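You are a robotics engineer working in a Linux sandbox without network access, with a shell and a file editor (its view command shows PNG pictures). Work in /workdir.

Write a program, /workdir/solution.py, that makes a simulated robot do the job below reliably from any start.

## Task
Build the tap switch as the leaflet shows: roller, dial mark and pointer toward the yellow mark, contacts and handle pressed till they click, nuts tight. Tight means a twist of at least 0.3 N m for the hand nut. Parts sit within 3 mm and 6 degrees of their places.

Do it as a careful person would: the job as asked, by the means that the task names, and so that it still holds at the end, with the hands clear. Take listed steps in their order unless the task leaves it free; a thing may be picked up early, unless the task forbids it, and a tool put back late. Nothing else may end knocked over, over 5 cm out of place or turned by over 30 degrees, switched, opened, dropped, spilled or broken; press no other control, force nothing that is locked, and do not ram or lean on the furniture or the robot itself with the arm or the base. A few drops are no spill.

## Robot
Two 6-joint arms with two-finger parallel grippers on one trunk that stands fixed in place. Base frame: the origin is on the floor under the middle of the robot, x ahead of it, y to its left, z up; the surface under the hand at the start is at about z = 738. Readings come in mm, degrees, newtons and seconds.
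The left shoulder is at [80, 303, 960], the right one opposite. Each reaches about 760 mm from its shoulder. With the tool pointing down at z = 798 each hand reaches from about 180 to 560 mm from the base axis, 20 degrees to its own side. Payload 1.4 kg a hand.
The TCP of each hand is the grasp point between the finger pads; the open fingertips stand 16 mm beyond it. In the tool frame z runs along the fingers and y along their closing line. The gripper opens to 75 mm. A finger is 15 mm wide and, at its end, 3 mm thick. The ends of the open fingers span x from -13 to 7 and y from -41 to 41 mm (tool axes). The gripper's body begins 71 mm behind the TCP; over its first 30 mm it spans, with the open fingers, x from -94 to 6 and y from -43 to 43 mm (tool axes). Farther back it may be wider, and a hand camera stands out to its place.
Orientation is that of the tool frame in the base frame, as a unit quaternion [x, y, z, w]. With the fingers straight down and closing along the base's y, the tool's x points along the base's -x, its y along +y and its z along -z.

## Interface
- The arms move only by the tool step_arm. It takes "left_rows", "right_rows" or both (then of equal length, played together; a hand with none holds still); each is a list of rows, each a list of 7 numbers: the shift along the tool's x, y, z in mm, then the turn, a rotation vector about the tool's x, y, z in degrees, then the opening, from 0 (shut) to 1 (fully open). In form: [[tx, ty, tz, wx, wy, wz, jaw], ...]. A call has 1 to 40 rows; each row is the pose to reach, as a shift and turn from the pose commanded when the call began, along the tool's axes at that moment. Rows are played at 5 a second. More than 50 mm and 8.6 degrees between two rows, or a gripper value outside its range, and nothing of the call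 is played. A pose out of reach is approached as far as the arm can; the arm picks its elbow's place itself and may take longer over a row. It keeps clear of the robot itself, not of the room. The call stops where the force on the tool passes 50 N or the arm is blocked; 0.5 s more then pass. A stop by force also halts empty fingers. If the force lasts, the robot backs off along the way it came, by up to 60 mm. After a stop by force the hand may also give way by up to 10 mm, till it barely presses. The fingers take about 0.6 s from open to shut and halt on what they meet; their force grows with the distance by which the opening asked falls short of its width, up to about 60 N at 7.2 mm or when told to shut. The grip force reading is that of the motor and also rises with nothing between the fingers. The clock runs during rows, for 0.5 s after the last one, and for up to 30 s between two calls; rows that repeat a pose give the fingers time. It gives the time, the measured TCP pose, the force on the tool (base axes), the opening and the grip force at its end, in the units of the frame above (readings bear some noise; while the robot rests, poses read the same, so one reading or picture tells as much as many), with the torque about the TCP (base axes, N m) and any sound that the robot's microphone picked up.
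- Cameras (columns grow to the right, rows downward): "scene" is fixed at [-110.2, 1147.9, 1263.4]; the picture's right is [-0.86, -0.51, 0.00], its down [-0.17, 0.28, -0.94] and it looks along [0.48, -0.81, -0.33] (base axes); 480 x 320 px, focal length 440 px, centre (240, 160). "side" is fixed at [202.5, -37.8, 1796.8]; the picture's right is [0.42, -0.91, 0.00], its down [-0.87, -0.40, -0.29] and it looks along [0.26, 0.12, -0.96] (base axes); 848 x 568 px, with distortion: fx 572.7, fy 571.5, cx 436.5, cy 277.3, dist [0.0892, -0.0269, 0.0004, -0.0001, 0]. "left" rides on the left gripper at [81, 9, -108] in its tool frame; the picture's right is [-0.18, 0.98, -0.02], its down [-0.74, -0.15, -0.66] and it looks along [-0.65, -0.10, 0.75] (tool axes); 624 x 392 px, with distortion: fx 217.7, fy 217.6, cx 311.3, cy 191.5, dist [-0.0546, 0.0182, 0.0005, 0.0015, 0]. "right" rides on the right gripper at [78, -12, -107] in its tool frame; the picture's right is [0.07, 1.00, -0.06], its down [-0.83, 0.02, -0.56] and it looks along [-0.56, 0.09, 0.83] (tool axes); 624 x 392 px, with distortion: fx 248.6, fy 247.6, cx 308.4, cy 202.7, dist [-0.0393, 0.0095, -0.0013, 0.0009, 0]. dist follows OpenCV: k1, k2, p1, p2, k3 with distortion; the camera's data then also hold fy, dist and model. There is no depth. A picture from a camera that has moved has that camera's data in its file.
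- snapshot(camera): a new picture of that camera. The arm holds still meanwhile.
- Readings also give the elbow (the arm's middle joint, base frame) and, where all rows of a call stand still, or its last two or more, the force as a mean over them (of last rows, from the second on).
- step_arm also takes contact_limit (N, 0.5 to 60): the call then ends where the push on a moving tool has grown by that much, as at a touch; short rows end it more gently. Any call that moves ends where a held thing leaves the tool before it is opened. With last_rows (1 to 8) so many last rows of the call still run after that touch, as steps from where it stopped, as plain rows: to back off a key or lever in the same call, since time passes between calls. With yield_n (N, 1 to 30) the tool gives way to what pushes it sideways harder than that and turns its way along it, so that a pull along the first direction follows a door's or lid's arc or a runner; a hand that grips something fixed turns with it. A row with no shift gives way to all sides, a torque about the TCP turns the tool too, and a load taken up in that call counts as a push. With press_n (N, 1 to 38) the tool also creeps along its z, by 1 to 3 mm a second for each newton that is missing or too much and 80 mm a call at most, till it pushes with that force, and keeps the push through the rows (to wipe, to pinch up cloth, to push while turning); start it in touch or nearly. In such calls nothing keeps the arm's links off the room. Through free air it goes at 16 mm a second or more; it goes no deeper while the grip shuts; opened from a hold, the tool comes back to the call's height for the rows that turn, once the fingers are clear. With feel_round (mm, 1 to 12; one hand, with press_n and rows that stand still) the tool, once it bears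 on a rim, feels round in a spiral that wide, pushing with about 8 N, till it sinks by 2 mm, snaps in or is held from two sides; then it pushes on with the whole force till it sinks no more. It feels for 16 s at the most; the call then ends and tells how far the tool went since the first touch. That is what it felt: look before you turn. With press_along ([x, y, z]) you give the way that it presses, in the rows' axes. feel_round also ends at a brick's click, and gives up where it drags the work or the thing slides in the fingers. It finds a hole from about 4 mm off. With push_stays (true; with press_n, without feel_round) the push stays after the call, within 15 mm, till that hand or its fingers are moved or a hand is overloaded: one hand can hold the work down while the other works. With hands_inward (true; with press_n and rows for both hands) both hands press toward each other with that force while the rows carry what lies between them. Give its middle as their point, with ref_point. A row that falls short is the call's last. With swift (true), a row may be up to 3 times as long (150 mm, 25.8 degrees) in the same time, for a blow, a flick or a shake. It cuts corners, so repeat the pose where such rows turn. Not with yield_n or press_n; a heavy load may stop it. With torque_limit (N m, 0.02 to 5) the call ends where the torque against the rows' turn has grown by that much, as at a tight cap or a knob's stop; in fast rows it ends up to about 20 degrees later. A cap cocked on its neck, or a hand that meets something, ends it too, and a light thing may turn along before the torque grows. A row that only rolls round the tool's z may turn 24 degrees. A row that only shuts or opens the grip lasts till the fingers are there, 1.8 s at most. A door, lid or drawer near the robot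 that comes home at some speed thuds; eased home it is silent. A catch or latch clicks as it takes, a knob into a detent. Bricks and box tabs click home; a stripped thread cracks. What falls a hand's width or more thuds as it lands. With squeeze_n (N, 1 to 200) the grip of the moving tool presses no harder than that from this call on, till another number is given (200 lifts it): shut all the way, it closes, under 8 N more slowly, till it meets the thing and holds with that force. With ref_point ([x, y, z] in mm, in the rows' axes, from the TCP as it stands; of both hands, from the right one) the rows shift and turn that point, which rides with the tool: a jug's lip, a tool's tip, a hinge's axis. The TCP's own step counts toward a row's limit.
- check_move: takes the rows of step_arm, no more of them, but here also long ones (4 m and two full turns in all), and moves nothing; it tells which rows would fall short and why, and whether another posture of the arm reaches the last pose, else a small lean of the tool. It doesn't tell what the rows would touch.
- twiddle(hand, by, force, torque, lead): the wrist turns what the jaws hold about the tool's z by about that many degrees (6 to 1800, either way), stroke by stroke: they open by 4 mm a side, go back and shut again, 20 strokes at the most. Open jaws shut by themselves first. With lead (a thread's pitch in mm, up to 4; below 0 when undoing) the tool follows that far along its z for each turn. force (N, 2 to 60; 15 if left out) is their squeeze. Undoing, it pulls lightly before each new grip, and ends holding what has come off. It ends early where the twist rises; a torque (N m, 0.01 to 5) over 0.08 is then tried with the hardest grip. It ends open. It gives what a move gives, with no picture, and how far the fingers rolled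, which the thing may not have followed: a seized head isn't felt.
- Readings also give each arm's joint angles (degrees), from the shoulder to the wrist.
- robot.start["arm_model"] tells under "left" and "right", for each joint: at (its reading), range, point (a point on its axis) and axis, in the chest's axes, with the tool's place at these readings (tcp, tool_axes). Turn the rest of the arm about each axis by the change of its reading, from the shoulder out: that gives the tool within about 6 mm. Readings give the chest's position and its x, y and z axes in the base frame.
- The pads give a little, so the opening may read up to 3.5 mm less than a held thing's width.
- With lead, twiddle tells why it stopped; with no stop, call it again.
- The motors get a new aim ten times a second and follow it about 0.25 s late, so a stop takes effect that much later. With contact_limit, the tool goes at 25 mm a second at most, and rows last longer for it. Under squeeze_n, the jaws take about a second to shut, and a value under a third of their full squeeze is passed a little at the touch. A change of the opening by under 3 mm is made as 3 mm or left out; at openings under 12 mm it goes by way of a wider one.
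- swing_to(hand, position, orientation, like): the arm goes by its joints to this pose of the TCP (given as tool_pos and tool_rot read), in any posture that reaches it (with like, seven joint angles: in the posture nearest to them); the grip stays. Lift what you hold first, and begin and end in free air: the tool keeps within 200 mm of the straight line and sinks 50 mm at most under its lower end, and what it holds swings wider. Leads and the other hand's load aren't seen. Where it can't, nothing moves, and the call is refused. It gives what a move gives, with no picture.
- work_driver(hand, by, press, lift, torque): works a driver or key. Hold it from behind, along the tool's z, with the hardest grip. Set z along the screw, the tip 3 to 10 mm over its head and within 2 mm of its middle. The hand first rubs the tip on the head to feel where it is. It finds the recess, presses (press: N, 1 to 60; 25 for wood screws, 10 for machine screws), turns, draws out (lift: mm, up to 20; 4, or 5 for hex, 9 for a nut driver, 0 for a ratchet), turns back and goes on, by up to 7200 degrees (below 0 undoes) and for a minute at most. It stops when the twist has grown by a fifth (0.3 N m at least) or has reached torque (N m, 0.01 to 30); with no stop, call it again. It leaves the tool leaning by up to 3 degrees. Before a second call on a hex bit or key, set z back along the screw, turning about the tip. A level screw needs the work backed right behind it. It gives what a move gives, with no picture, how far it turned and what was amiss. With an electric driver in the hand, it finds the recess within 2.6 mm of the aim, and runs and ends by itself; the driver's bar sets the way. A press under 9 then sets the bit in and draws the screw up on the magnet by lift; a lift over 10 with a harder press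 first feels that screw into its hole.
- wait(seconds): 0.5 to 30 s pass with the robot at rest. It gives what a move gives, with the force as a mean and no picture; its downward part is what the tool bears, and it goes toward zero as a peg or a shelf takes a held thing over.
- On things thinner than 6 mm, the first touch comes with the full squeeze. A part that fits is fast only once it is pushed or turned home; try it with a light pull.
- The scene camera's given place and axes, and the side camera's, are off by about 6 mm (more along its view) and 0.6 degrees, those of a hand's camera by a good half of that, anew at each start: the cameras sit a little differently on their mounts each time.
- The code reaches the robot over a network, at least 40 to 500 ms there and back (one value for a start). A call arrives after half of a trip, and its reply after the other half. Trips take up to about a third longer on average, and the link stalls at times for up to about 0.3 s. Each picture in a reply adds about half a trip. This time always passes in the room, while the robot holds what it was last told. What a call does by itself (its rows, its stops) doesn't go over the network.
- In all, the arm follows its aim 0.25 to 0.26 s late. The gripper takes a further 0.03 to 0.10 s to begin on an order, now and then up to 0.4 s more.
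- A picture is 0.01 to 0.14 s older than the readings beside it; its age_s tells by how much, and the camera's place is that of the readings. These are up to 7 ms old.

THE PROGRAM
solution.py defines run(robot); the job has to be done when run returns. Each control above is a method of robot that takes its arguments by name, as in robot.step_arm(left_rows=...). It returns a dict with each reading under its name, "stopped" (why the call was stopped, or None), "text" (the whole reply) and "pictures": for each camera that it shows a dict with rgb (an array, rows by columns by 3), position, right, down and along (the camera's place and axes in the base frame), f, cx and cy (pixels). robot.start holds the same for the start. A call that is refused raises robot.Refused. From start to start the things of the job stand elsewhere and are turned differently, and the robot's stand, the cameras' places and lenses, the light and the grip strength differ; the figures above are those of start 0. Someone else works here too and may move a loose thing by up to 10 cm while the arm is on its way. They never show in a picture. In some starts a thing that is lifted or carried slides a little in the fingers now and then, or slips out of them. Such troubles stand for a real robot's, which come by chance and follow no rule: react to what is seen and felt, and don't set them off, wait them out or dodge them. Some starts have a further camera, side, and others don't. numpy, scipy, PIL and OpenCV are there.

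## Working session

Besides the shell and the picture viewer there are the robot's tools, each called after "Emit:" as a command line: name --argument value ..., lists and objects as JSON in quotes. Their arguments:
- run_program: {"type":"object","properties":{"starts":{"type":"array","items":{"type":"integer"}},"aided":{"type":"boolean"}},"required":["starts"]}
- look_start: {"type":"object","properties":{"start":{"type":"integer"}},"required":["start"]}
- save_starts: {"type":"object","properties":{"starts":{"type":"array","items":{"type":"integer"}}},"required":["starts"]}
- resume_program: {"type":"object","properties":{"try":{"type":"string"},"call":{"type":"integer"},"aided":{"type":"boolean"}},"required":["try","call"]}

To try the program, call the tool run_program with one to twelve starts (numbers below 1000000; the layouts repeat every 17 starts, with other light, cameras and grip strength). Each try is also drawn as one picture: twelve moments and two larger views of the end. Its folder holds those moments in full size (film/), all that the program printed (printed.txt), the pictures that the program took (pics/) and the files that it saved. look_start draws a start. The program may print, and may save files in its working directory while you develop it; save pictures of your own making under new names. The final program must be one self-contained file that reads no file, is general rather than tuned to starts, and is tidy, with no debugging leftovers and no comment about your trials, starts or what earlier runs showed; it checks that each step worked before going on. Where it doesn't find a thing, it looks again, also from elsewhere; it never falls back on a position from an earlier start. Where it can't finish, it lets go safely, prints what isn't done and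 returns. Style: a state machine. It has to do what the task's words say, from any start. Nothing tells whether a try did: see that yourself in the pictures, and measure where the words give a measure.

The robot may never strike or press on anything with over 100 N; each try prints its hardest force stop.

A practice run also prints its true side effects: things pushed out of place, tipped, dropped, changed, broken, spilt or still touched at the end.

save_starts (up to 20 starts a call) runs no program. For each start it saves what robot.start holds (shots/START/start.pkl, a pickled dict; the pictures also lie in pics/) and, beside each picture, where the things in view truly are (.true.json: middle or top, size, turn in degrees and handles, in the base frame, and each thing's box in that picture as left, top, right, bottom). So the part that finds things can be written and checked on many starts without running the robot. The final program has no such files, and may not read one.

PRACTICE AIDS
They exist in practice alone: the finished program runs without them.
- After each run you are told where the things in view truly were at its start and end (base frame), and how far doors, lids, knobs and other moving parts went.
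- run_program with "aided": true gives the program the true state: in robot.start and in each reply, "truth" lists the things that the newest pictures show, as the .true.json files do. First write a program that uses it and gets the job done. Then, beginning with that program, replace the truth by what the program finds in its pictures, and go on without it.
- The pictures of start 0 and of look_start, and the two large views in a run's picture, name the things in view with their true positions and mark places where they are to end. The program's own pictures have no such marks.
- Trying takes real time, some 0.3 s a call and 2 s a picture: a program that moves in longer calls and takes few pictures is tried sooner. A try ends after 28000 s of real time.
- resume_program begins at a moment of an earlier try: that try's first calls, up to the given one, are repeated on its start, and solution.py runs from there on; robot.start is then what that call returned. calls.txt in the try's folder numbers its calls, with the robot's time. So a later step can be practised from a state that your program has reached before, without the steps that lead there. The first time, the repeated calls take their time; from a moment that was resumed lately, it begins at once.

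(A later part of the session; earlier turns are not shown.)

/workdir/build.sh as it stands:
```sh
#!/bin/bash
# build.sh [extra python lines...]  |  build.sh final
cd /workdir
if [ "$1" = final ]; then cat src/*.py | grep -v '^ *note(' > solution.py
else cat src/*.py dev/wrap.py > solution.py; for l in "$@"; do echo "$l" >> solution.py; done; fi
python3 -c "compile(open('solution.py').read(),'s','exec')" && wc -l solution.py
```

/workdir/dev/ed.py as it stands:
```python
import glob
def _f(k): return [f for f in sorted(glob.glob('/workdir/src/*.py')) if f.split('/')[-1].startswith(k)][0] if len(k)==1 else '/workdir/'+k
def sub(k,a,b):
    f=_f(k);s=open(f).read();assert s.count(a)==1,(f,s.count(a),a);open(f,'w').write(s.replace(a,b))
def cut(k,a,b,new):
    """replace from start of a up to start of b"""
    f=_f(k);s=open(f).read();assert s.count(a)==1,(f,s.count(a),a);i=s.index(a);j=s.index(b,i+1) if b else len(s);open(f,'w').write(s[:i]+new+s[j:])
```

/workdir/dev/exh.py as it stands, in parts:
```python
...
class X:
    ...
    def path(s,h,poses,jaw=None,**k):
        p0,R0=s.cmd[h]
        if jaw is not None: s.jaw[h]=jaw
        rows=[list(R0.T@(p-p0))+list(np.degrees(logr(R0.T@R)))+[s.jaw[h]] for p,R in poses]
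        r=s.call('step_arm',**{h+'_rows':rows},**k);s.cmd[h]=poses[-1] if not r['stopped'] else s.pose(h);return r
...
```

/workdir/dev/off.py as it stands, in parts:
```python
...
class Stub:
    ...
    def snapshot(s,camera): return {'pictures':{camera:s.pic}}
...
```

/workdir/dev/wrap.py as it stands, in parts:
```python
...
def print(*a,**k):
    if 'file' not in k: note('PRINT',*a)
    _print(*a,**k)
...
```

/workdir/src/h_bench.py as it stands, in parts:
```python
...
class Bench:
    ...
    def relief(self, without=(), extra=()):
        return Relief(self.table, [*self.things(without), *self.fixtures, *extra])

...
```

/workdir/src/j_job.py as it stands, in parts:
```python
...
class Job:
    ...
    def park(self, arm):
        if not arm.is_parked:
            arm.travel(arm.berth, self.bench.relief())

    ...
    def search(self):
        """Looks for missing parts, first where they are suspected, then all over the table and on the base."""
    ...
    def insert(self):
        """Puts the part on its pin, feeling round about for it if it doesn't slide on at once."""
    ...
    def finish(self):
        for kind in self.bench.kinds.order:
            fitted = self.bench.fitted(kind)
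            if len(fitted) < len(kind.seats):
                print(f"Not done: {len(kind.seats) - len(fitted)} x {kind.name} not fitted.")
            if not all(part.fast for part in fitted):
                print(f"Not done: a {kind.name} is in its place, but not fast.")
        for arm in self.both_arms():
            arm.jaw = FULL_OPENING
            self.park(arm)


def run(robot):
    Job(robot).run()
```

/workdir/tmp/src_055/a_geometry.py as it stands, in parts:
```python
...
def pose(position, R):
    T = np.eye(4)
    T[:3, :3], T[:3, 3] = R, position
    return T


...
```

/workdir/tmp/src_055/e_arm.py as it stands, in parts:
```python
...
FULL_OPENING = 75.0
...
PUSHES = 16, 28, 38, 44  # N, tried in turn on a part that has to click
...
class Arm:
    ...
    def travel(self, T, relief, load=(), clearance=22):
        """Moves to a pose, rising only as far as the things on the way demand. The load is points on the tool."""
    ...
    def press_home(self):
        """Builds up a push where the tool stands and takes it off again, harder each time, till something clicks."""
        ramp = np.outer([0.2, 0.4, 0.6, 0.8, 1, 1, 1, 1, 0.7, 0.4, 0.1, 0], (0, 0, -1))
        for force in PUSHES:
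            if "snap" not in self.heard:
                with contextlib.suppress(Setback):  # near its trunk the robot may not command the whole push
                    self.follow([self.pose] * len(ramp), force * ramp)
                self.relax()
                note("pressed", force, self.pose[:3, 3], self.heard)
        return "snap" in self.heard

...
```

Emit:
run_program --starts '[260,261,262,263,264,265,266,267,268,269]'

```text
start 260: the program ran to its end; ended at 1441 s after 673 calls; force stops 0; side effects: none; picture: runs/056_start260/film.png
truly, at the start (base frame, mm): tap switch base middle [582.0, 60.0, 788.0], turned -68.0 degrees; rotor middle [649.0, 255.0, 775.0], turned 162.0 degrees; spacer middle [395.0, -193.0, 764.0], turned -131.0 degrees; spacer middle [445.0, 84.0, 764.0], turned 36.0 degrees; dial plate middle [660.0, -230.0, 760.0], turned -80.0 degrees; fixed contact middle [538.0, -139.0, 749.0], turned 138.0 degrees; fixed contact middle [685.0, 161.0, 749.0], turned -80.0 degrees; fixed contact middle [511.0, 259.0, 749.0], turned 3.0 degrees; fixed contact middle [458.0, 189.0, 749.0], turned -128.0 degrees; fixed contact middle [450.0, -116.0, 749.0], turned -9.0 degrees; fixed contact middle [409.0, 368.0, 749.0], turned -88.0 degrees; hand nut middle [419.0, 258.0, 751.0], turned 161.0 degrees; hand nut middle [550.0, -242.0, 751.0], turned -89.0 degrees; pointer handle middle [412.0, -35.0, 754.0], turned 153.0 degrees
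truly, at the end (base frame, mm): tap switch base middle [328.0, -4.0, 788.0], turned -166.0 degrees; rotor middle [325.0, 9.0, 802.0], turned -165.0 degrees; spacer middle [399.0, 15.0, 790.0], turned 61.0 degrees; spacer middle [258.0, -22.0, 790.0], turned -82.0 degrees; dial plate middle [327.0, -5.0, 816.0], turned -166.0 degrees; fixed contact middle [362.0, 5.0, 781.0], turned -133.0 degrees; fixed contact middle [353.0, -29.0, 781.0], turned -148.0 degrees; fixed contact middle [303.0, 22.0, 781.0], turned 28.0 degrees; fixed contact middle [338.0, 30.0, 781.0], turned -130.0 degrees; fixed contact middle [319.0, -38.0, 781.0], turned -45.0 degrees; fixed contact middle [294.0, -12.0, 781.0], turned 14.0 degrees; hand nut middle [258.0, -22.0, 829.0], turned -70.0 degrees; hand nut middle [398.0, 14.0, 829.0], turned 89.0 degrees; pointer handle middle [328.0, -5.0, 835.0], turned -165.0 degrees

start 261: the program ran to its end; ended at 1434 s after 651 calls; force stops 0; side effects: none; picture: runs/056_start261/film.png
truly, at the start (base frame, mm): tap switch base middle [572.0, -121.0, 790.0], turned -9.0 degrees; rotor middle [513.0, -478.0, 778.0], turned -110.0 degrees; spacer middle [362.0, -11.0, 766.0], turned -115.0 degrees; spacer middle [369.0, -126.0, 766.0], turned -41.0 degrees; dial plate middle [660.0, -391.0, 761.0], turned -79.0 degrees; fixed contact middle [375.0, -174.0, 750.0], turned 29.0 degrees; fixed contact middle [498.0, 187.0, 750.0], turned 65.0 degrees; fixed contact middle [328.0, -494.0, 750.0], turned -3.0 degrees; fixed contact middle [449.0, 85.0, 750.0], turned -173.0 degrees; fixed contact middle [527.0, 277.0, 750.0], turned -66.0 degrees; fixed contact middle [527.0, 108.0, 750.0], turned -161.0 degrees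; hand nut middle [393.0, -76.0, 753.0], turned -112.0 degrees; hand nut middle [447.0, -199.0, 753.0], turned -120.0 degrees; pointer handle middle [460.0, -353.0, 756.0], turned 177.0 degrees
truly, at the end (base frame, mm): tap switch base middle [327.0, -3.0, 790.0], turned -26.0 degrees; rotor middle [321.0, -14.0, 805.0], turned -27.0 degrees; spacer middle [259.0, 30.0, 793.0], turned 110.0 degrees; spacer middle [395.0, -36.0, 793.0], turned -105.0 degrees; dial plate middle [327.0, -3.0, 820.0], turned -26.0 degrees; fixed contact middle [296.0, -23.0, 783.0], turned -24.0 degrees; fixed contact middle [324.0, 34.0, 783.0], turned -78.0 degrees; fixed contact middle [329.0, -39.0, 783.0], turned -82.0 degrees; fixed contact middle [357.0, 18.0, 783.0], turned -112.0 degrees; fixed contact middle [294.0, 14.0, 783.0], turned 19.0 degrees; fixed contact middle [360.0, -19.0, 783.0], turned 118.0 degrees; hand nut middle [395.0, -36.0, 833.0], turned 90.0 degrees; hand nut middle [259.0, 31.0, 833.0], turned 2.0 degrees; pointer handle middle [328.0, -1.0, 840.0], turned -26.0 degrees

start 262: the program ran to its end; ended at 1831 s after 712 calls; force stops 0; side effects: none; picture: runs/056_start262/film.png
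truly, at the start (base frame, mm): tap switch base middle [523.0, 70.0, 780.0], turned -93.0 degrees; rotor middle [297.0, -148.0, 768.0], turned 171.0 degrees; spacer middle [674.0, 47.0, 757.0], turned -128.0 degrees; spacer middle [628.0, 160.0, 757.0], turned 116.0 degrees; dial plate middle [591.0, -239.0, 753.0], turned -100.0 degrees; fixed contact middle [514.0, -131.0, 742.0], turned -102.0 degrees; fixed contact middle [493.0, 247.0, 742.0], turned -164.0 degrees; fixed contact middle [358.0, -319.0, 742.0], turned 76.0 degrees; fixed contact middle [611.0, -46.0, 742.0], turned 174.0 degrees; fixed contact middle [642.0, 379.0, 742.0], turned -122.0 degrees; fixed contact middle [412.0, -114.0, 742.0], turned 161.0 degrees; hand nut middle [538.0, 381.0, 744.0], turned 0.0 degrees; hand nut middle [332.0, -19.0, 744.0], turned 118.0 degrees; pointer handle middle [485.0, -297.0, 747.0], turned -9.0 degrees
truly, at the end (base frame, mm): tap switch base middle [320.0, 3.0, 780.0], turned 30.0 degrees; rotor middle [326.0, -8.0, 795.0], turned 30.0 degrees; spacer middle [384.0, 39.0, 783.0], turned 21.0 degrees; spacer middle [256.0, -33.0, 783.0], turned 95.0 degrees; dial plate middle [321.0, 2.0, 809.0], turned 30.0 degrees; fixed contact middle [289.0, -15.0, 773.0], turned -24.0 degrees; fixed contact middle [320.0, 38.0, 773.0], turned -54.0 degrees; fixed contact middle [319.0, -33.0, 773.0], turned -40.0 degrees; fixed contact middle [351.0, 20.0, 773.0], turned -122.0 degrees; fixed contact middle [350.0, -15.0, 773.0], turned -126.0 degrees; fixed contact middle [289.0, 21.0, 773.0], turned -79.0 degrees; hand nut middle [383.0, 39.0, 822.0], turned 14.0 degrees; hand nut middle [256.0, -34.0, 822.0], turned 65.0 degrees; pointer handle middle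 [319.0, 4.0, 828.0], turned 30.0 degrees
PICK_UP: the fingers missed the contact

start 263: the program ran to its end; ended at 1311 s after 636 calls; force stops 0; side effects: none; picture: runs/056_start263/film.png
truly, at the start (base frame, mm): tap switch base middle [551.0, 75.0, 782.0], turned -74.0 degrees; rotor middle [443.0, 299.0, 771.0], turned 127.0 degrees; spacer middle [351.0, 31.0, 760.0], turned 36.0 degrees; spacer middle [508.0, 510.0, 760.0], turned -125.0 degrees; dial plate middle [604.0, -147.0, 757.0], turned -104.0 degrees; fixed contact middle [455.0, 467.0, 746.0], turned 36.0 degrees; fixed contact middle [461.0, -69.0, 746.0], turned 106.0 degrees; fixed contact middle [385.0, 174.0, 746.0], turned -174.0 degrees; fixed contact middle [439.0, 376.0, 746.0], turned -55.0 degrees; fixed contact middle [383.0, -204.0, 746.0], turned 93.0 degrees; fixed contact middle [596.0, 290.0, 746.0], turned 75.0 degrees; hand nut middle [466.0, 405.0, 748.0], turned 178.0 degrees; hand nut middle [511.0, 401.0, 748.0], turned -95.0 degrees; pointer handle middle [744.0, -101.0, 751.0], turned -152.0 degrees
truly, at the end (base frame, mm): tap switch base middle [326.0, 2.0, 782.0], turned -147.0 degrees; rotor middle [319.0, 12.0, 796.0], turned -146.0 degrees; spacer middle [268.0, -36.0, 785.0], turned 68.0 degrees; spacer middle [384.0, 40.0, 785.0], turned -24.0 degrees; dial plate middle [327.0, 2.0, 809.0], turned -147.0 degrees; fixed contact middle [324.0, 36.0, 776.0], turned 37.0 degrees; fixed contact middle [328.0, -31.0, 776.0], turned 109.0 degrees; fixed contact middle [356.0, -13.0, 776.0], turned -91.0 degrees; fixed contact middle [354.0, 21.0, 776.0], turned 117.0 degrees; fixed contact middle [298.0, -16.0, 776.0], turned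 -19.0 degrees; fixed contact middle [296.0, 17.0, 776.0], turned 17.0 degrees; hand nut middle [268.0, -36.0, 821.0], turned 101.0 degrees; hand nut middle [384.0, 40.0, 821.0], turned -13.0 degrees; pointer handle middle [327.0, 1.0, 827.0], turned -147.0 degrees

start 264: the program ran to its end; ended at 1351 s after 654 calls; force stops 0; side effects: none; picture: runs/056_start264/film.png
truly, at the start (base frame, mm): tap switch base middle [506.0, -113.0, 776.0], turned -71.0 degrees; rotor middle [586.0, 245.0, 764.0], turned -88.0 degrees; spacer middle [556.0, 120.0, 753.0], turned -117.0 degrees; spacer middle [352.0, -152.0, 753.0], turned 92.0 degrees; dial plate middle [569.0, -343.0, 750.0], turned -102.0 degrees; fixed contact middle [338.0, 77.0, 739.0], turned -83.0 degrees; fixed contact middle [400.0, 43.0, 739.0], turned 133.0 degrees; fixed contact middle [478.0, 116.0, 739.0], turned -24.0 degrees; fixed contact middle [482.0, -393.0, 739.0], turned -163.0 degrees; fixed contact middle [439.0, 256.0, 739.0], turned 111.0 degrees; fixed contact middle [572.0, 171.0, 739.0], turned -138.0 degrees; hand nut middle [314.0, -45.0, 741.0], turned 59.0 degrees; hand nut middle [406.0, -356.0, 741.0], turned 64.0 degrees; pointer handle middle [621.0, -117.0, 744.0], turned 164.0 degrees
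truly, at the end (base frame, mm): tap switch base middle [333.0, 7.0, 776.0], turned -171.0 degrees; rotor middle [331.0, 19.0, 790.0], turned -171.0 degrees; spacer middle [405.0, 18.0, 779.0], turned -146.0 degrees; spacer middle [263.0, -4.0, 779.0], turned 115.0 degrees; dial plate middle [333.0, 6.0, 804.0], turned -171.0 degrees; fixed contact middle [355.0, -20.0, 770.0], turned 11.0 degrees; fixed contact middle [311.0, 34.0, 770.0], turned -142.0 degrees; fixed contact middle [346.0, 40.0, 770.0], turned -29.0 degrees; fixed contact middle [321.0, -25.0, 770.0], turned -53.0 degrees; fixed contact middle [299.0, 2.0, 770.0], turned 43.0 degrees; fixed contact middle [368.0, 13.0, 770.0], turned -112.0 degrees; hand nut middle [263.0, -4.0, 817.0], turned -174.0 degrees; hand nut middle [404.0, 19.0, 817.0], turned 64.0 degrees; pointer handle middle [334.0, 5.0, 823.0], turned -171.0 degrees
SET_DOWN: the left hand lost its hold

start 265: the program ran to its end; ended at 1582 s after 752 calls; force stops 0; side effects: none; picture: runs/056_start265/film.png
truly, at the start (base frame, mm): tap switch base middle [652.0, -41.0, 793.0], turned -103.0 degrees; rotor middle [582.0, 204.0, 779.0], turned 9.0 degrees; spacer middle [444.0, -332.0, 767.0], turned -2.0 degrees; spacer middle [491.0, 209.0, 767.0], turned -126.0 degrees; dial plate middle [702.0, -303.0, 762.0], turned -77.0 degrees; fixed contact middle [490.0, -106.0, 751.0], turned -25.0 degrees; fixed contact middle [435.0, -180.0, 751.0], turned 19.0 degrees; fixed contact middle [616.0, 162.0, 751.0], turned 113.0 degrees; fixed contact middle [719.0, 131.0, 751.0], turned -155.0 degrees; fixed contact middle [396.0, -391.0, 751.0], turned -94.0 degrees; fixed contact middle [540.0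, 28.0, 751.0], turned 173.0 degrees; hand nut middle [463.0, 95.0, 753.0], turned -34.0 degrees; hand nut middle [479.0, 257.0, 753.0], turned -141.0 degrees; pointer handle middle [567.0, -341.0, 756.0], turned 65.0 degrees
truly, at the end (base frame, mm): tap switch base middle [328.0, 8.0, 793.0], turned 161.0 degrees; rotor middle [332.0, 21.0, 808.0], turned 161.0 degrees; spacer middle [402.0, -18.0, 796.0], turned -22.0 degrees; spacer middle [253.0, 34.0, 796.0], turned 4.0 degrees; dial plate middle [328.0, 7.0, 824.0], turned 160.0 degrees; fixed contact middle [335.0, -30.0, 785.0], turned 6.0 degrees; fixed contact middle [321.0, 46.0, 785.0], turned 159.0 degrees; fixed contact middle [357.0, 33.0, 785.0], turned -170.0 degrees; fixed contact middle [364.0, -5.0, 785.0], turned -79.0 degrees; fixed contact middle [298.0, -17.0, 785.0], turned -93.0 degrees; fixed contact middle [291.0, 21.0, 785.0], turned -3.0 degrees; hand nut middle [253.0, 34.0, 838.0], turned -63.0 degrees; hand nut middle [403.0, -18.0, 838.0], turned 140.0 degrees; pointer handle middle [327.0, 6.0, 844.0], turned 161.0 degrees

start 266: the program ran to its end; ended at 1339 s after 651 calls; force stops 0; side effects: none; picture: runs/056_start266/film.png
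truly, at the start (base frame, mm): tap switch base middle [404.0, -116.0, 781.0], turned -4.0 degrees; rotor middle [563.0, 29.0, 768.0], turned -110.0 degrees; spacer middle [407.0, 170.0, 756.0], turned 95.0 degrees; spacer middle [590.0, 115.0, 756.0], turned 161.0 degrees; dial plate middle [640.0, -328.0, 750.0], turned -89.0 degrees; fixed contact middle [384.0, -291.0, 740.0], turned 42.0 degrees; fixed contact middle [535.0, 202.0, 740.0], turned -23.0 degrees; fixed contact middle [390.0, 221.0, 740.0], turned -168.0 degrees; fixed contact middle [584.0, -107.0, 740.0], turned -17.0 degrees; fixed contact middle [380.0, -395.0, 740.0], turned 48.0 degrees; fixed contact middle [625.0, -28.0, 740.0], turned -151.0 degrees; hand nut middle [408.0, 99.0, 742.0], turned -44.0 degrees; hand nut middle [561.0, 76.0, 742.0], turned -157.0 degrees; pointer handle middle [526.0, -286.0, 745.0], turned 25.0 degrees
truly, at the end (base frame, mm): tap switch base middle [292.0, -9.0, 781.0], turned -72.0 degrees; rotor middle [279.0, -14.0, 797.0], turned -71.0 degrees; spacer middle [267.0, 66.0, 784.0], turned 89.0 degrees; spacer middle [316.0, -84.0, 784.0], turned 142.0 degrees; dial plate middle [292.0, -8.0, 812.0], turned -72.0 degrees; fixed contact middle [304.0, -46.0, 774.0], turned 92.0 degrees; fixed contact middle [330.0, -17.0, 774.0], turned -69.0 degrees; fixed contact middle [280.0, 27.0, 774.0], turned -119.0 degrees; fixed contact middle [255.0, -1.0, 774.0], turned -151.0 degrees; fixed contact middle [318.0, 19.0, 774.0], turned 30.0 degrees; fixed contact middle [267.0, -38.0, 774.0], turned 63.0 degrees; hand nut middle [268.0, 66.0, 826.0], turned -17.0 degrees; hand nut middle [317.0, -84.0, 826.0], turned 139.0 degrees; pointer handle middle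 [294.0, -9.0, 833.0], turned -72.0 degrees

start 267: the program ran to its end; ended at 1379 s after 700 calls; force stops 0; side effects: none; picture: runs/056_start267/film.png
truly, at the start (base frame, mm): tap switch base middle [547.0, -1.0, 796.0], turned -115.0 degrees; rotor middle [447.0, -216.0, 783.0], turned 177.0 degrees; spacer middle [279.0, 177.0, 771.0], turned -1.0 degrees; spacer middle [565.0, 257.0, 771.0], turned -18.0 degrees; dial plate middle [614.0, -222.0, 766.0], turned -89.0 degrees; fixed contact middle [322.0, 354.0, 755.0], turned 28.0 degrees; fixed contact middle [555.0, 369.0, 755.0], turned -150.0 degrees; fixed contact middle [363.0, -293.0, 755.0], turned 83.0 degrees; fixed contact middle [385.0, 19.0, 755.0], turned -117.0 degrees; fixed contact middle [320.0, 23.0, 755.0], turned 74.0 degrees; fixed contact middle [396.0, 124.0, 755.0], turned -49.0 degrees; hand nut middle [548.0, 216.0, 757.0], turned 62.0 degrees; hand nut middle [517.0, -160.0, 757.0], turned 138.0 degrees; pointer handle middle [531.0, -406.0, 760.0], turned 50.0 degrees
truly, at the end (base frame, mm): tap switch base middle [321.0, 3.0, 796.0], turned -177.0 degrees; rotor middle [319.0, 16.0, 811.0], turned -176.0 degrees; spacer middle [243.0, -1.0, 799.0], turned -12.0 degrees; spacer middle [398.0, 8.0, 799.0], turned 96.0 degrees; dial plate middle [319.0, 2.0, 826.0], turned -177.0 degrees; fixed contact middle [359.0, 5.0, 789.0], turned -100.0 degrees; fixed contact middle [338.0, 37.0, 789.0], turned -122.0 degrees; fixed contact middle [341.0, -29.0, 789.0], turned 104.0 degrees; fixed contact middle [303.0, -31.0, 789.0], turned -21.0 degrees; fixed contact middle [300.0, 35.0, 789.0], turned -92.0 degrees; fixed contact middle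 [283.0, 1.0, 789.0], turned 10.0 degrees; hand nut middle [398.0, 7.0, 840.0], turned -113.0 degrees; hand nut middle [243.0, -1.0, 840.0], turned 84.0 degrees; pointer handle middle [320.0, 1.0, 847.0], turned -177.0 degrees

start 268: the program ran to its end; ended at 1490 s after 678 calls; force stops 1, the hardest at 71 N; side effects: none; picture: runs/056_start268/film.png
truly, at the start (base frame, mm): tap switch base middle [522.0, 26.0, 785.0], turned -93.0 degrees; rotor middle [323.0, 88.0, 773.0], turned 167.0 degrees; spacer middle [298.0, 5.0, 763.0], turned 46.0 degrees; spacer middle [509.0, 249.0, 763.0], turned -28.0 degrees; dial plate middle [587.0, -213.0, 760.0], turned -92.0 degrees; fixed contact middle [495.0, -332.0, 749.0], turned -12.0 degrees; fixed contact middle [472.0, -125.0, 749.0], turned -5.0 degrees; fixed contact middle [616.0, 95.0, 749.0], turned 87.0 degrees; fixed contact middle [326.0, 173.0, 749.0], turned -88.0 degrees; fixed contact middle [418.0, -349.0, 749.0], turned 5.0 degrees; fixed contact middle [538.0, 414.0, 749.0], turned 113.0 degrees; hand nut middle [436.0, 239.0, 751.0], turned -85.0 degrees; hand nut middle [630.0, 303.0, 751.0], turned 109.0 degrees; pointer handle middle [624.0, 169.0, 753.0], turned 94.0 degrees
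truly, at the end (base frame, mm): tap switch base middle [325.0, 1.0, 785.0], turned 6.0 degrees; rotor middle [326.0, -11.0, 798.0], turned 6.0 degrees; spacer middle [256.0, -6.0, 788.0], turned 49.0 degrees; spacer middle [394.0, 8.0, 788.0], turned 112.0 degrees; dial plate middle [324.0, 1.0, 812.0], turned 6.0 degrees; fixed contact middle [345.0, -26.0, 778.0], turned 122.0 degrees; fixed contact middle [311.0, -29.0, 778.0], turned -13.0 degrees; fixed contact middle [358.0, 5.0, 778.0], turned -4.0 degrees; fixed contact middle [305.0, 28.0, 778.0], turned 52.0 degrees; fixed contact middle [292.0, -2.0, 778.0], turned -36.0 degrees; fixed contact middle [339.0, 32.0, 778.0], turned 64.0 degrees; hand nut middle [257.0, -6.0, 824.0], turned -35.0 degrees; hand nut middle [393.0, 8.0, 824.0], turned -108.0 degrees; pointer handle middle [325.0, 3.0, 830.0], turned 6.0 degrees

start 269: the program ran to its end; ended at 1347 s after 663 calls; force stops 0; side effects: none; picture: runs/056_start269/film.png
truly, at the start (base frame, mm): tap switch base middle [447.0, -28.0, 781.0], turned -178.0 degrees; rotor middle [433.0, 164.0, 769.0], turned 95.0 degrees; spacer middle [293.0, 233.0, 757.0], turned 177.0 degrees; spacer middle [675.0, 9.0, 757.0], turned -86.0 degrees; dial plate middle [647.0, -255.0, 754.0], turned -100.0 degrees; fixed contact middle [630.0, -93.0, 743.0], turned 133.0 degrees; fixed contact middle [430.0, 294.0, 743.0], turned -6.0 degrees; fixed contact middle [524.0, 123.0, 743.0], turned 126.0 degrees; fixed contact middle [630.0, 168.0, 743.0], turned -158.0 degrees; fixed contact middle [626.0, 12.0, 743.0], turned 86.0 degrees; fixed contact middle [521.0, 415.0, 743.0], turned 49.0 degrees; hand nut middle [465.0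, -206.0, 745.0], turned 30.0 degrees; hand nut middle [375.0, -375.0, 745.0], turned -25.0 degrees; pointer handle middle [521.0, -202.0, 748.0], turned 178.0 degrees
truly, at the end (base frame, mm): tap switch base middle [336.0, 1.0, 781.0], turned 166.0 degrees; rotor middle [339.0, 13.0, 795.0], turned 166.0 degrees; spacer middle [265.0, 18.0, 784.0], turned -131.0 degrees; spacer middle [406.0, -17.0, 784.0], turned 158.0 degrees; dial plate middle [337.0, -1.0, 809.0], turned 165.0 degrees; fixed contact middle [370.0, -8.0, 774.0], turned 92.0 degrees; fixed contact middle [311.0, -24.0, 774.0], turned -37.0 degrees; fixed contact middle [326.0, 34.0, 774.0], turned 45.0 degrees; fixed contact middle [302.0, 9.0, 774.0], turned 2.0 degrees; fixed contact middle [360.0, 26.0, 774.0], turned -109.0 degrees; fixed contact middle [345.0, -33.0, 774.0], turned 91.0 degrees; hand nut middle [266.0, 19.0, 822.0], turned -157.0 degrees; hand nut middle [406.0, -17.0, 822.0], turned -59.0 degrees; pointer handle middle [335.0, -1.0, 828.0], turned 166.0 degrees
```

```bash
cd /workdir && cp solution.py tmp/final_056.py && cp -r src tmp/src_056 && ls runs/056_start268 && ls runs/056_start268/film runs/056_start268/pics | head -30 && head -5 runs/056_start268/calls.txt | cut -c1-250 && grep -n -i "force\|stop" runs/056_start268/calls.txt | cut -c1-250 | head
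```

```text
calls.txt
film
film.png
pics
printed.txt
solution.py
runs/056_start268/film:
00_0s.png
01_40s.png
02_90s.png
03_174s.png
04_245s.png
05_351s.png
06_492s.png
07_683s.png
08_888s.png
09_1105s.png
10_1301s.png
11_1490s.png

runs/056_start268/pics:
000_left.json
000_left.png
000_right.json
000_right.png
000_scene.json
000_scene.png
000_side.json
000_side.png
009_left.json
009_left.png
011_left.json
011_left.png
014_left.json
014_left.png
016_left.json
1 1.1 s swing_to
2 4.6 s step_arm
3 5.6 s swing_to
4 9.6 s step_arm
5 12.8 s step_arm
```

View /workdir/runs/056_start268/film.png

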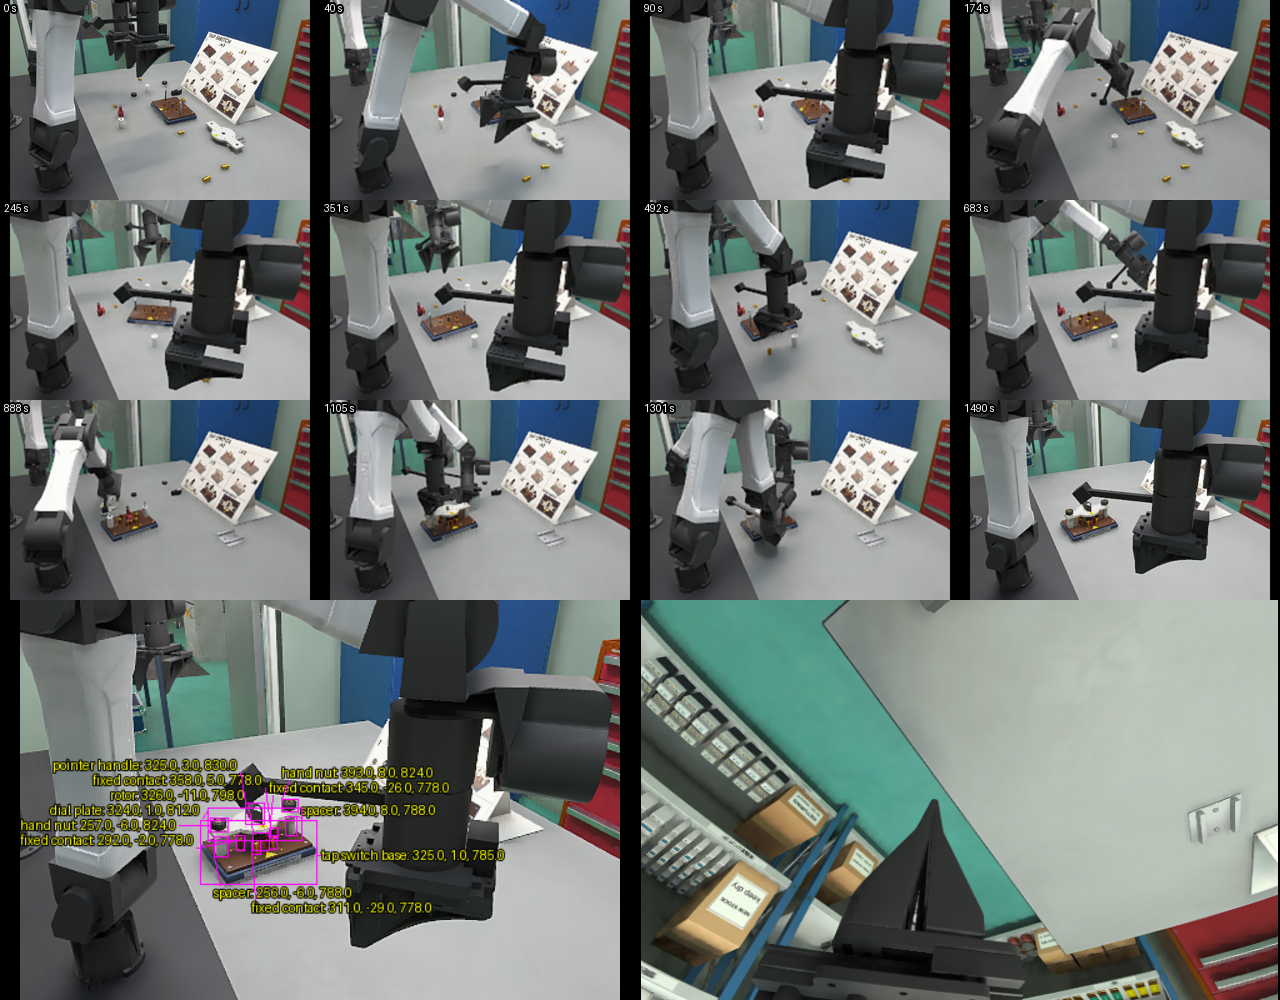

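```bash
cd /workdir && grep -n swing_to runs/056_start268/calls.txt | cut -d: -f2; for n in $(grep swing_to runs/056_start268/calls.txt | awk '$1>5{print $1}'); do echo "-- $n"; awk -v n=$n '$1>=n-9 && $1<=n+3{printf "%s:%s:%s ", $1,$2,substr($4,1,4)}' runs/056_start268/calls.txt; echo; done; grep -h "pressed" runs/0[345]*/notes.txt | grep snap | awk '{print $4}' | sort | uniq -c; grep -l "force on the tool\|passed 50" runs/0[345]*/texts.txt
```

```text
1 1.1 s swing_to
3 5.6 s swing_to
266 521.8 s swing_to
281 548.4 s swing_to
547 1156.0 s swing_to
550 1162.3 s swing_to
647 1425.2 s swing_to
650 1431.6 s swing_to
-- 266
257:503.4:snap 258:505.0:step 259:506.6:step 260:508.0:step 261:509.1:step 262:512.3:step 263:515.5:step 264:518.7:step 265:520.8:step 266:521.8:swin 267:522.9:step 268:524.7:step 269:524.9:snap 
-- 281
272:529.3:step 273:530.3:step 274:531.3:step 275:532.2:step 276:533.2:step 277:534.6:step 278:537.7:step 279:539.2:step 280:547.5:step 281:548.4:swin 282:555.0:step 283:555.2:snap 284:557.6:step 
-- 547
538:1144.9:step 539:1146.0:step 540:1147.2:step 541:1148.3:step 542:1149.5:step 543:1150.5:step 544:1151.9:step 545:1153.2:step 546:1155.0:step 547:1156.0:swin 548:1160.5:step 549:1160.8:snap 550:1162.3:swin 
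-- 550
541:1148.3:step 542:1149.5:step 543:1150.5:step 544:1151.9:step 545:1153.2:step 546:1155.0:step 547:1156.0:swin 548:1160.5:step 549:1160.8:snap 550:1162.3:swin 551:1166.9:step 552:1171.2:step 553:1171.5:snap 
-- 647
638:1414.1:step 639:1415.3:step 640:1416.4:step 641:1417.6:step 642:1418.8:step 643:1419.7:step 644:1421.1:step 645:1422.5:step 646:1424.2:step 647:1425.2:swin 648:1429.6:step 649:1429.8:snap 650:1431.6:swin 
-- 650
641:1417.6:step 642:1418.8:step 643:1419.7:step 644:1421.1:step 645:1422.5:step 646:1424.2:step 647:1425.2:swin 648:1429.6:step 649:1429.8:snap 650:1431.6:swin 651:1438.2:step 652:1438.5:snap 653:1440.8:step 
    194 16
    204 28
      8 38
```

```bash
cd /workdir && cat > solution.py <<'E'
def run(robot):
    s=robot.start
    print(s['text'][:1500])
    for c in ('left','right'): robot.snapshot(camera=c)
E
grep -H "pressed 38\|pressed 44" runs/0[345]*/notes.txt | cut -c1-150
```

```text
runs/034_start72/notes.txt:259 554s pressed 38 [315.5  -6.2 796. ] snap
runs/036_start108/notes.txt:273 575s pressed 38 [290.5  18.8 796.8] snap
runs/036_start110/notes.txt:194 449s pressed 38 [297.6 -21.4 786.6] snap
runs/036_start133/notes.txt:593 1372s pressed 38 [332.7   2.1 840.3] snap
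runs/039_start114/notes.txt:240 650s pressed 38 [322.2 -39.4 791.8] 
runs/039_start114/notes.txt:241 654s pressed 44 [322.7 -39.7 789.4] 
runs/039_start114/notes.txt:277 734s pressed 38 [287.3  19.  794.8] 
runs/039_start114/notes.txt:279 737s pressed 44 [287.5  18.9 789.5] 
runs/039_start114/notes.txt:363 936s pressed 38 [354.3  18.6 797. ] 
runs/039_start114/notes.txt:364 939s pressed 44 [353.7  18.6 793.3] 
runs/047_start220/notes.txt:356 685s pressed 38 [364.9 -10.5 787. ] 
runs/047_start220/notes.txt:357 688s pressed 44 [364.8  -9.7 783.2] 
runs/049_start241/notes.txt:366 582s pressed 38 [293.2  12.4 784.9] snap
runs/052_start244/notes.txt:335 706s pressed 38 [291.2  17.  797.6] snap
runs/054_start250/notes.txt:319 611s pressed 38 [345.  -35.8 794.4] 
runs/054_start250/notes.txt:320 614s pressed 44 [345.7 -35.9 790.6] 
runs/054_start258/notes.txt:238 502s pressed 38 [320.1  35.4 782.7] snap
runs/055_start241/notes.txt:304 571s pressed 38 [291.7  12.2 785.6] snap
runs/055_start254/notes.txt:255 502s pressed 38 [312.1  28.5 792.6] 
runs/055_start254/notes.txt:256 506s pressed 44 [312.2  30.4 789.1] 
```

Emit:
resume_program --try "056_start268" --call 265

```text
start 268: the program ran to its end; ended at 522 s after 2 calls; force stops 1, the hardest at 71 N; side effects: ts base is still touched; ts contact0 is still touched; picture: runs/057_start268/film.png
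truly, at the start (base frame, mm): tap switch base middle [522.0, 26.0, 785.0], turned -93.0 degrees; rotor middle [323.0, 88.0, 773.0], turned 167.0 degrees; spacer middle [298.0, 5.0, 763.0], turned 46.0 degrees; spacer middle [509.0, 249.0, 763.0], turned -28.0 degrees; dial plate middle [587.0, -213.0, 760.0], turned -92.0 degrees; fixed contact middle [495.0, -332.0, 749.0], turned -12.0 degrees; fixed contact middle [472.0, -125.0, 749.0], turned -5.0 degrees; fixed contact middle [616.0, 95.0, 749.0], turned 87.0 degrees; fixed contact middle [326.0, 173.0, 749.0], turned -88.0 degrees; fixed contact middle [418.0, -349.0, 749.0], turned 5.0 degrees; fixed contact middle [538.0, 414.0, 749.0], turned 113.0 degrees; hand nut middle [436.0, 239.0, 751.0], turned -85.0 degrees; hand nut middle [630.0, 303.0, 751.0], turned 109.0 degrees; pointer handle middle [624.0, 169.0, 753.0], turned 94.0 degrees
truly, at the end (base frame, mm): tap switch base middle [325.0, 1.0, 785.0], turned 6.0 degrees; rotor middle [258.0, 141.0, 773.0], turned 136.0 degrees; spacer middle [360.0, -147.0, 763.0], turned 28.0 degrees; spacer middle [509.0, 249.0, 763.0], turned -28.0 degrees; dial plate middle [587.0, -213.0, 760.0], turned -92.0 degrees; fixed contact middle [346.0, -28.0, 786.0], turned 116.0 degrees; fixed contact middle [311.0, -30.0, 778.0], turned -13.0 degrees; fixed contact middle [616.0, 95.0, 749.0], turned 87.0 degrees; fixed contact middle [326.0, 173.0, 749.0], turned -88.0 degrees; fixed contact middle [292.0, -3.0, 778.0], turned -36.0 degrees; fixed contact middle [538.0, 414.0, 749.0], turned 113.0 degrees; hand nut middle [436.0, 239.0, 751.0], turned -85.0 degrees; hand nut middle [630.0, 303.0, 751.0], turned 109.0 degrees; pointer handle middle [624.0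, 169.0, 753.0], turned 94.0 degrees; leaflet middle [779.0, 36.0, 873.0], turned -92.0 degrees
time_s: 520.8
left_tool_pos: [247.3, 477.3, 960.9]
left_tool_rot: [-0.384, 0.923, 0.008, -0.009]
left_wrist_force: [-0.2, -0.8, -0.2]
left_ft_torque: [0.0, 0.01, 0.03]
left_width: 74.9
left_grip_force: 0.1
left_joint angles: [-43.1, 7.2, 0.0, 101.4, 72.0, 91.1, 2.2]
left_elbow: [99.1, 336.0, 1222.1]
right_tool_pos: [347.0, -24.7, 785.4]
right_tool_rot: [0.895, -0.442, -0.054, -0.028]
right_wrist_force: [0.6, 0.5, 1.7]
right_ft_torque: [-0.02, -0.07, 0.01]
right_width: 12.0
right_grip_force: 51.9
right_joint angles: [47.1, 39.0, 0.0, 97.2, 42.5, 83.1, -80.2]
right_elbow: [186.9, -164.1, 1165.1]
right joints allow a turn about the tool's z of: [210.0, -30.0]
chest position: [0.0, -0.1, 960.0]
chest axes: [[1.0, 0.0, 0.0], [0.0, 1.0, 0.0], [0.0, 0.0, 1.0]]
stops so far: 1, the hardest at 71 N
stopped in row 7 (right hand): the force on the tool passed its limit at 71 N (the readings are from after the stop); the commanded pose is now the measured one
```

```bash
cd /workdir && cp tmp/final_056.py solution.py; for c in 039_start114:279 047_start220:357 054_start250:320 055_start254:256 055_start241:304 054_start258:238; do r=${c%:*}; n=${c#*:}; echo "== $c"; awk -v n=$n '$1>=n-9 && $1<=n+14' runs/$r/notes.txt | grep -E "in hand|lower|tried|rubbed|pressed|seated" | cut -c1-110; done
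```

```text
== 039_start114:279
270 717s in hand 74.1 74.1 42.9 [-1.1 -0.  -0.3  0.   0.2  0. ] 13.7 [ov27]
272 721s lower 5.5 [-0.1  0.1  5.4 -0.   0.1  0. ]
273 722s lower -3 [ 0.  -0.4  1.3 -0.   0.1 -0.1]
273 722s tried 0 [ 0.  -0.4  1.3 -0.   0.1 -0.1]
275 727s pressed 16 [286.6  17.6 801.8] 
276 731s pressed 28 [287.1  18.6 797.6] 
277 734s pressed 38 [287.3  19.  794.8] 
279 737s pressed 44 [287.5  18.9 789.5] 
282 741s seated contact 75.0 100.0 [-0.1  0.1  0.1 -0.   0.1  0. ] [ov30]
289 752s lower -3 [-0.  -1.   3.1 -0.3 -0.2 -0.1]
290 756s pressed 16 [288.8  17.1 816.6] 
291 759s pressed 28 [288.2  16.5 815.3] snap
== 047_start220:357
351 673s lower 6.2 [-0.5  0.8  3.9  0.2 -0.1 -0.1]
352 675s lower -3 [-0.6  0.1  1.1  0.1  0.1  0.1]
352 675s tried 0 [-0.6  0.1  1.1  0.1  0.1  0.1]
354 679s pressed 16 [365.  -10.3 796.1] 
355 682s pressed 28 [364.7  -9.8 792.4] 
356 685s pressed 38 [364.9 -10.5 787. ] 
357 688s pressed 44 [364.8  -9.7 783.2] 
361 692s seated contact 78.0 100.0 [-0.2  0.2  1.  -0.1 -0.1  0. ] [ov52]
366 708s lower -3 [-0.4  2.1  2.3  0.1  0.2  0.2]
367 711s pressed 16 [362.4 -10.1 810.5] 
368 714s pressed 28 [362.2 -10.4 809.6] snap
== 054_start250:320
314 600s lower 5.1 [ 0.2 -0.4  3.9 -0.3 -0.1  0.2]
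315 601s lower -3 [ 0.4 -0.7  1.7 -0.2 -0.3 -0.1]
315 601s tried 0 [ 0.4 -0.7  1.7 -0.2 -0.3 -0.1]
317 605s pressed 16 [345.4 -35.2 801.3] 
318 608s pressed 28 [345.2 -35.6 798.6] 
319 611s pressed 38 [345.  -35.8 794.4] 
320 614s pressed 44 [345.7 -35.9 790.6] 
323 617s seated contact 65.9 76.4 [-0.3 -0.2  0.1  0.1 -0.1 -0. ] [ov38]
327 622s lower -3 [-0.5  0.6  2.6  0.1  0.1  0. ]
328 625s pressed 16 [344.4 -34.8 815.7] 
329 628s pressed 28 [343.6 -36.8 815.3] snap
== 055_start254:256
250 491s lower 5.2 [-0.2 -0.3  3.7  0.1 -0.1 -0. ]
251 492s lower -3 [ 0.3 -0.1  0.9 -0.  -0.  -0. ]
251 492s tried 0 [ 0.3 -0.1  0.9 -0.  -0.  -0. ]
253 496s pressed 16 [310.9  27.4 798.4] 
254 499s pressed 28 [312.6  28.1 796.7] 
255 502s pressed 38 [312.1  28.5 792.6] 
256 506s pressed 44 [312.2  30.4 789.1] 
259 508s seated contact 77.8 74.0 [ 0.  -0.  -1.   0.1  0.1 -0.1] [ov25]
264 515s lower -3 [-0.5 -1.7  2.5 -0.3 -0.1 -0.2]
265 518s pressed 16 [309.9  29.  810.4] 
266 521s pressed 28 [310.5  30.2 809.4] snap
== 055_start241:304
297 557s in hand 49.9 50.7 37.7 [-0.5 -0.   0.5  0.  -1.1  0. ] 12.6 [ov37]
299 560s lower 4.3 [-0.6  0.5  4.3  0.1  0.   0. ]
300 561s lower -3 [-0.3  0.7  1.2  0.1  0.   0. ]
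300 561s tried 0 [-0.3  0.7  1.2  0.1  0.   0. ]
302 565s pressed 16 [291.4  11.4 786.2] 
303 568s pressed 28 [292.1  11.4 786.7] 
304 571s pressed 38 [291.7  12.2 785.6] snap
313 596s in hand 47.6 76.3 89.7 [ 4.3 -0.3 -7.3  0.1  4.4  1.1] 12.6 [ov40]
== 054_start258:238
230 485s in hand 89.5 89.7 39.6 [-0.6 -0.1  0.2 -0.1 -0.8  0. ] 12.5 [ov12]
233 489s lower 3.9 [0.1 0.  3.4 0.1 0.1 0.1]
234 491s lower -3 [ 0.5 -0.2  1.3 -0.   0.1  0.1]
234 491s tried 0 [ 0.5 -0.2  1.3 -0.   0.1  0.1]
236 495s pressed 16 [320.6  35.5 786.4] 
237 498s pressed 28 [320.5  35.2 786.4] 
238 502s pressed 38 [320.1  35.4 782.7] snap
247 522s in hand 73.5 86.1 65.1 [ 0.3 -0.   0.5 -0.   0.5  0.1] 12.5 [ov15]
```

```bash
cd /workdir && ls runs/057_start268/pics | tail -4; python3 -c "
import cv2,glob,numpy as np
a=cv2.imread(sorted(glob.glob('runs/057_start268/pics/*right.png'))[-1])[::-1,::-1]
cv2.imwrite('tmp/a.png',cv2.resize(a[150:330,200:440],None,fx=4,fy=4,interpolation=cv2.INTER_CUBIC))"
```

```text
306_left.json
306_left.png
307_right.json
307_right.png
```

View /workdir/tmp/a.png

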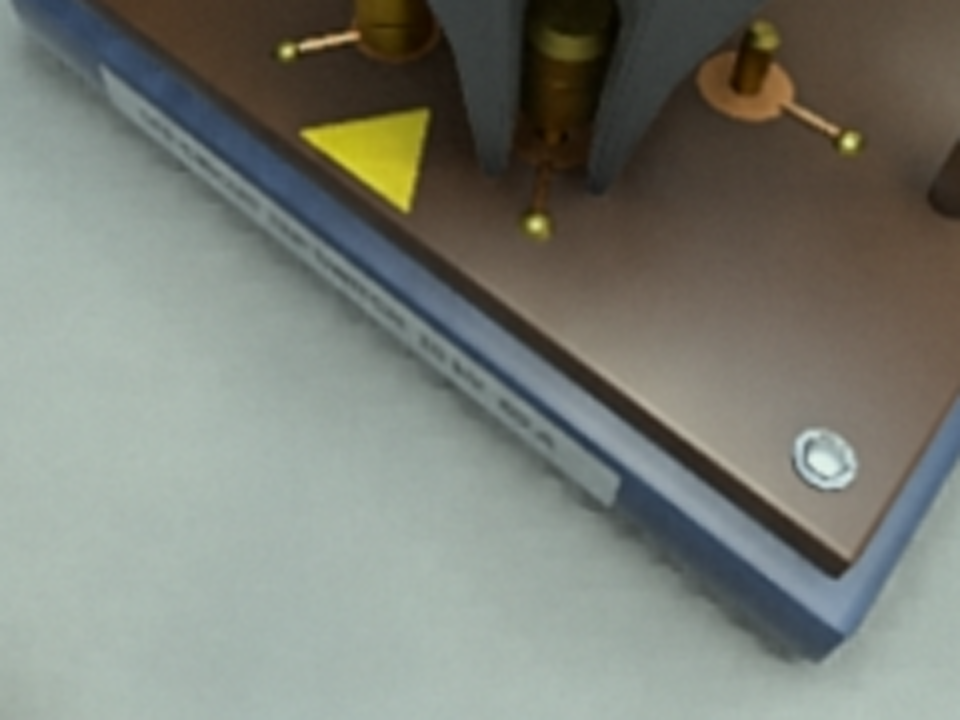

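```bash
cd /workdir && cat > tmp/pr.py <<'E'
import glob,re,sys,numpy as np
rows={}
for f in sorted(glob.glob(f'runs/{sys.argv[1]}*/notes.txt')):
    z={}
    for l in open(f.replace('notes','texts')):
        m=re.search(r'\} \[([^\]]*)\]',l)
        if m and l.split()[0].isdigit(): z[int(l.split()[0])]=float(m[1].split(',')[2])
    st=None
    for l in open(f):
        w=l.split()
        if len(w)>3 and w[2]=='STATE': st=w[3];z0=None
        if len(w)>3 and w[2]=='pressed':
            n=int(w[0])
            if z0 is None: z0=z.get(n-1)
            if 'snap' not in l and z0 and n in z: rows.setdefault((st,w[3]),[]).append(z0-z[n])
for k,v in sorted(rows.items()): print(k,len(v),np.percentile(v,[0,50,90,97,100]).round(1))
E
python3 tmp/pr.py '0[345]'
```

```text
('PRESS', '16') 212 [-2.1 -0.5 -0.2  0.   0.3]
('PRESS', '28') 14 [-0.9 -0.1  3.8  4.3  4.5]
('PRESS', '38') 6 [4.7 6.6 8.6 8.9 9. ]
('PRESS', '44') 6 [ 8.4 10.5 12.4 12.7 12.8]
('PRESS_AGAIN', '16') 6 [-1.1 -0.5 -0.2 -0.1  0. ]
```

```bash
cd /workdir && python3 - <<'E'
import sys;sys.path.insert(0,'dev')
from ed import *
sub('e','''        for force in PUSHES:
            if "snap" not in self.heard:
''','''        lowest = self.pose[2, 3] - 2  # a tool that sinks further is sliding past the part
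        for force in PUSHES:
            if "snap" not in self.heard and self.pose[2, 3] > lowest:
''')
sub('j','''            arm.jaw = FULL_OPENING
            self.park(arm)


def run''','''            arm.jaw = FULL_OPENING
            arm.travel(arm.berth, self.bench.relief())


def run''')
E
./build.sh final && awk 'length>120{print FILENAME": "FNR}' solution.py; diff tmp/final_056.py solution.py
```

```text
1990 solution.py
641a642
>         lowest = self.pose[2, 3] - 2  # a tool that sinks further is sliding past the part
643c644
<             if "snap" not in self.heard:
---
>             if "snap" not in self.heard and self.pose[2, 3] > lowest:
1985c1986
<             self.park(arm)
---
>             arm.travel(arm.berth, self.bench.relief())
```

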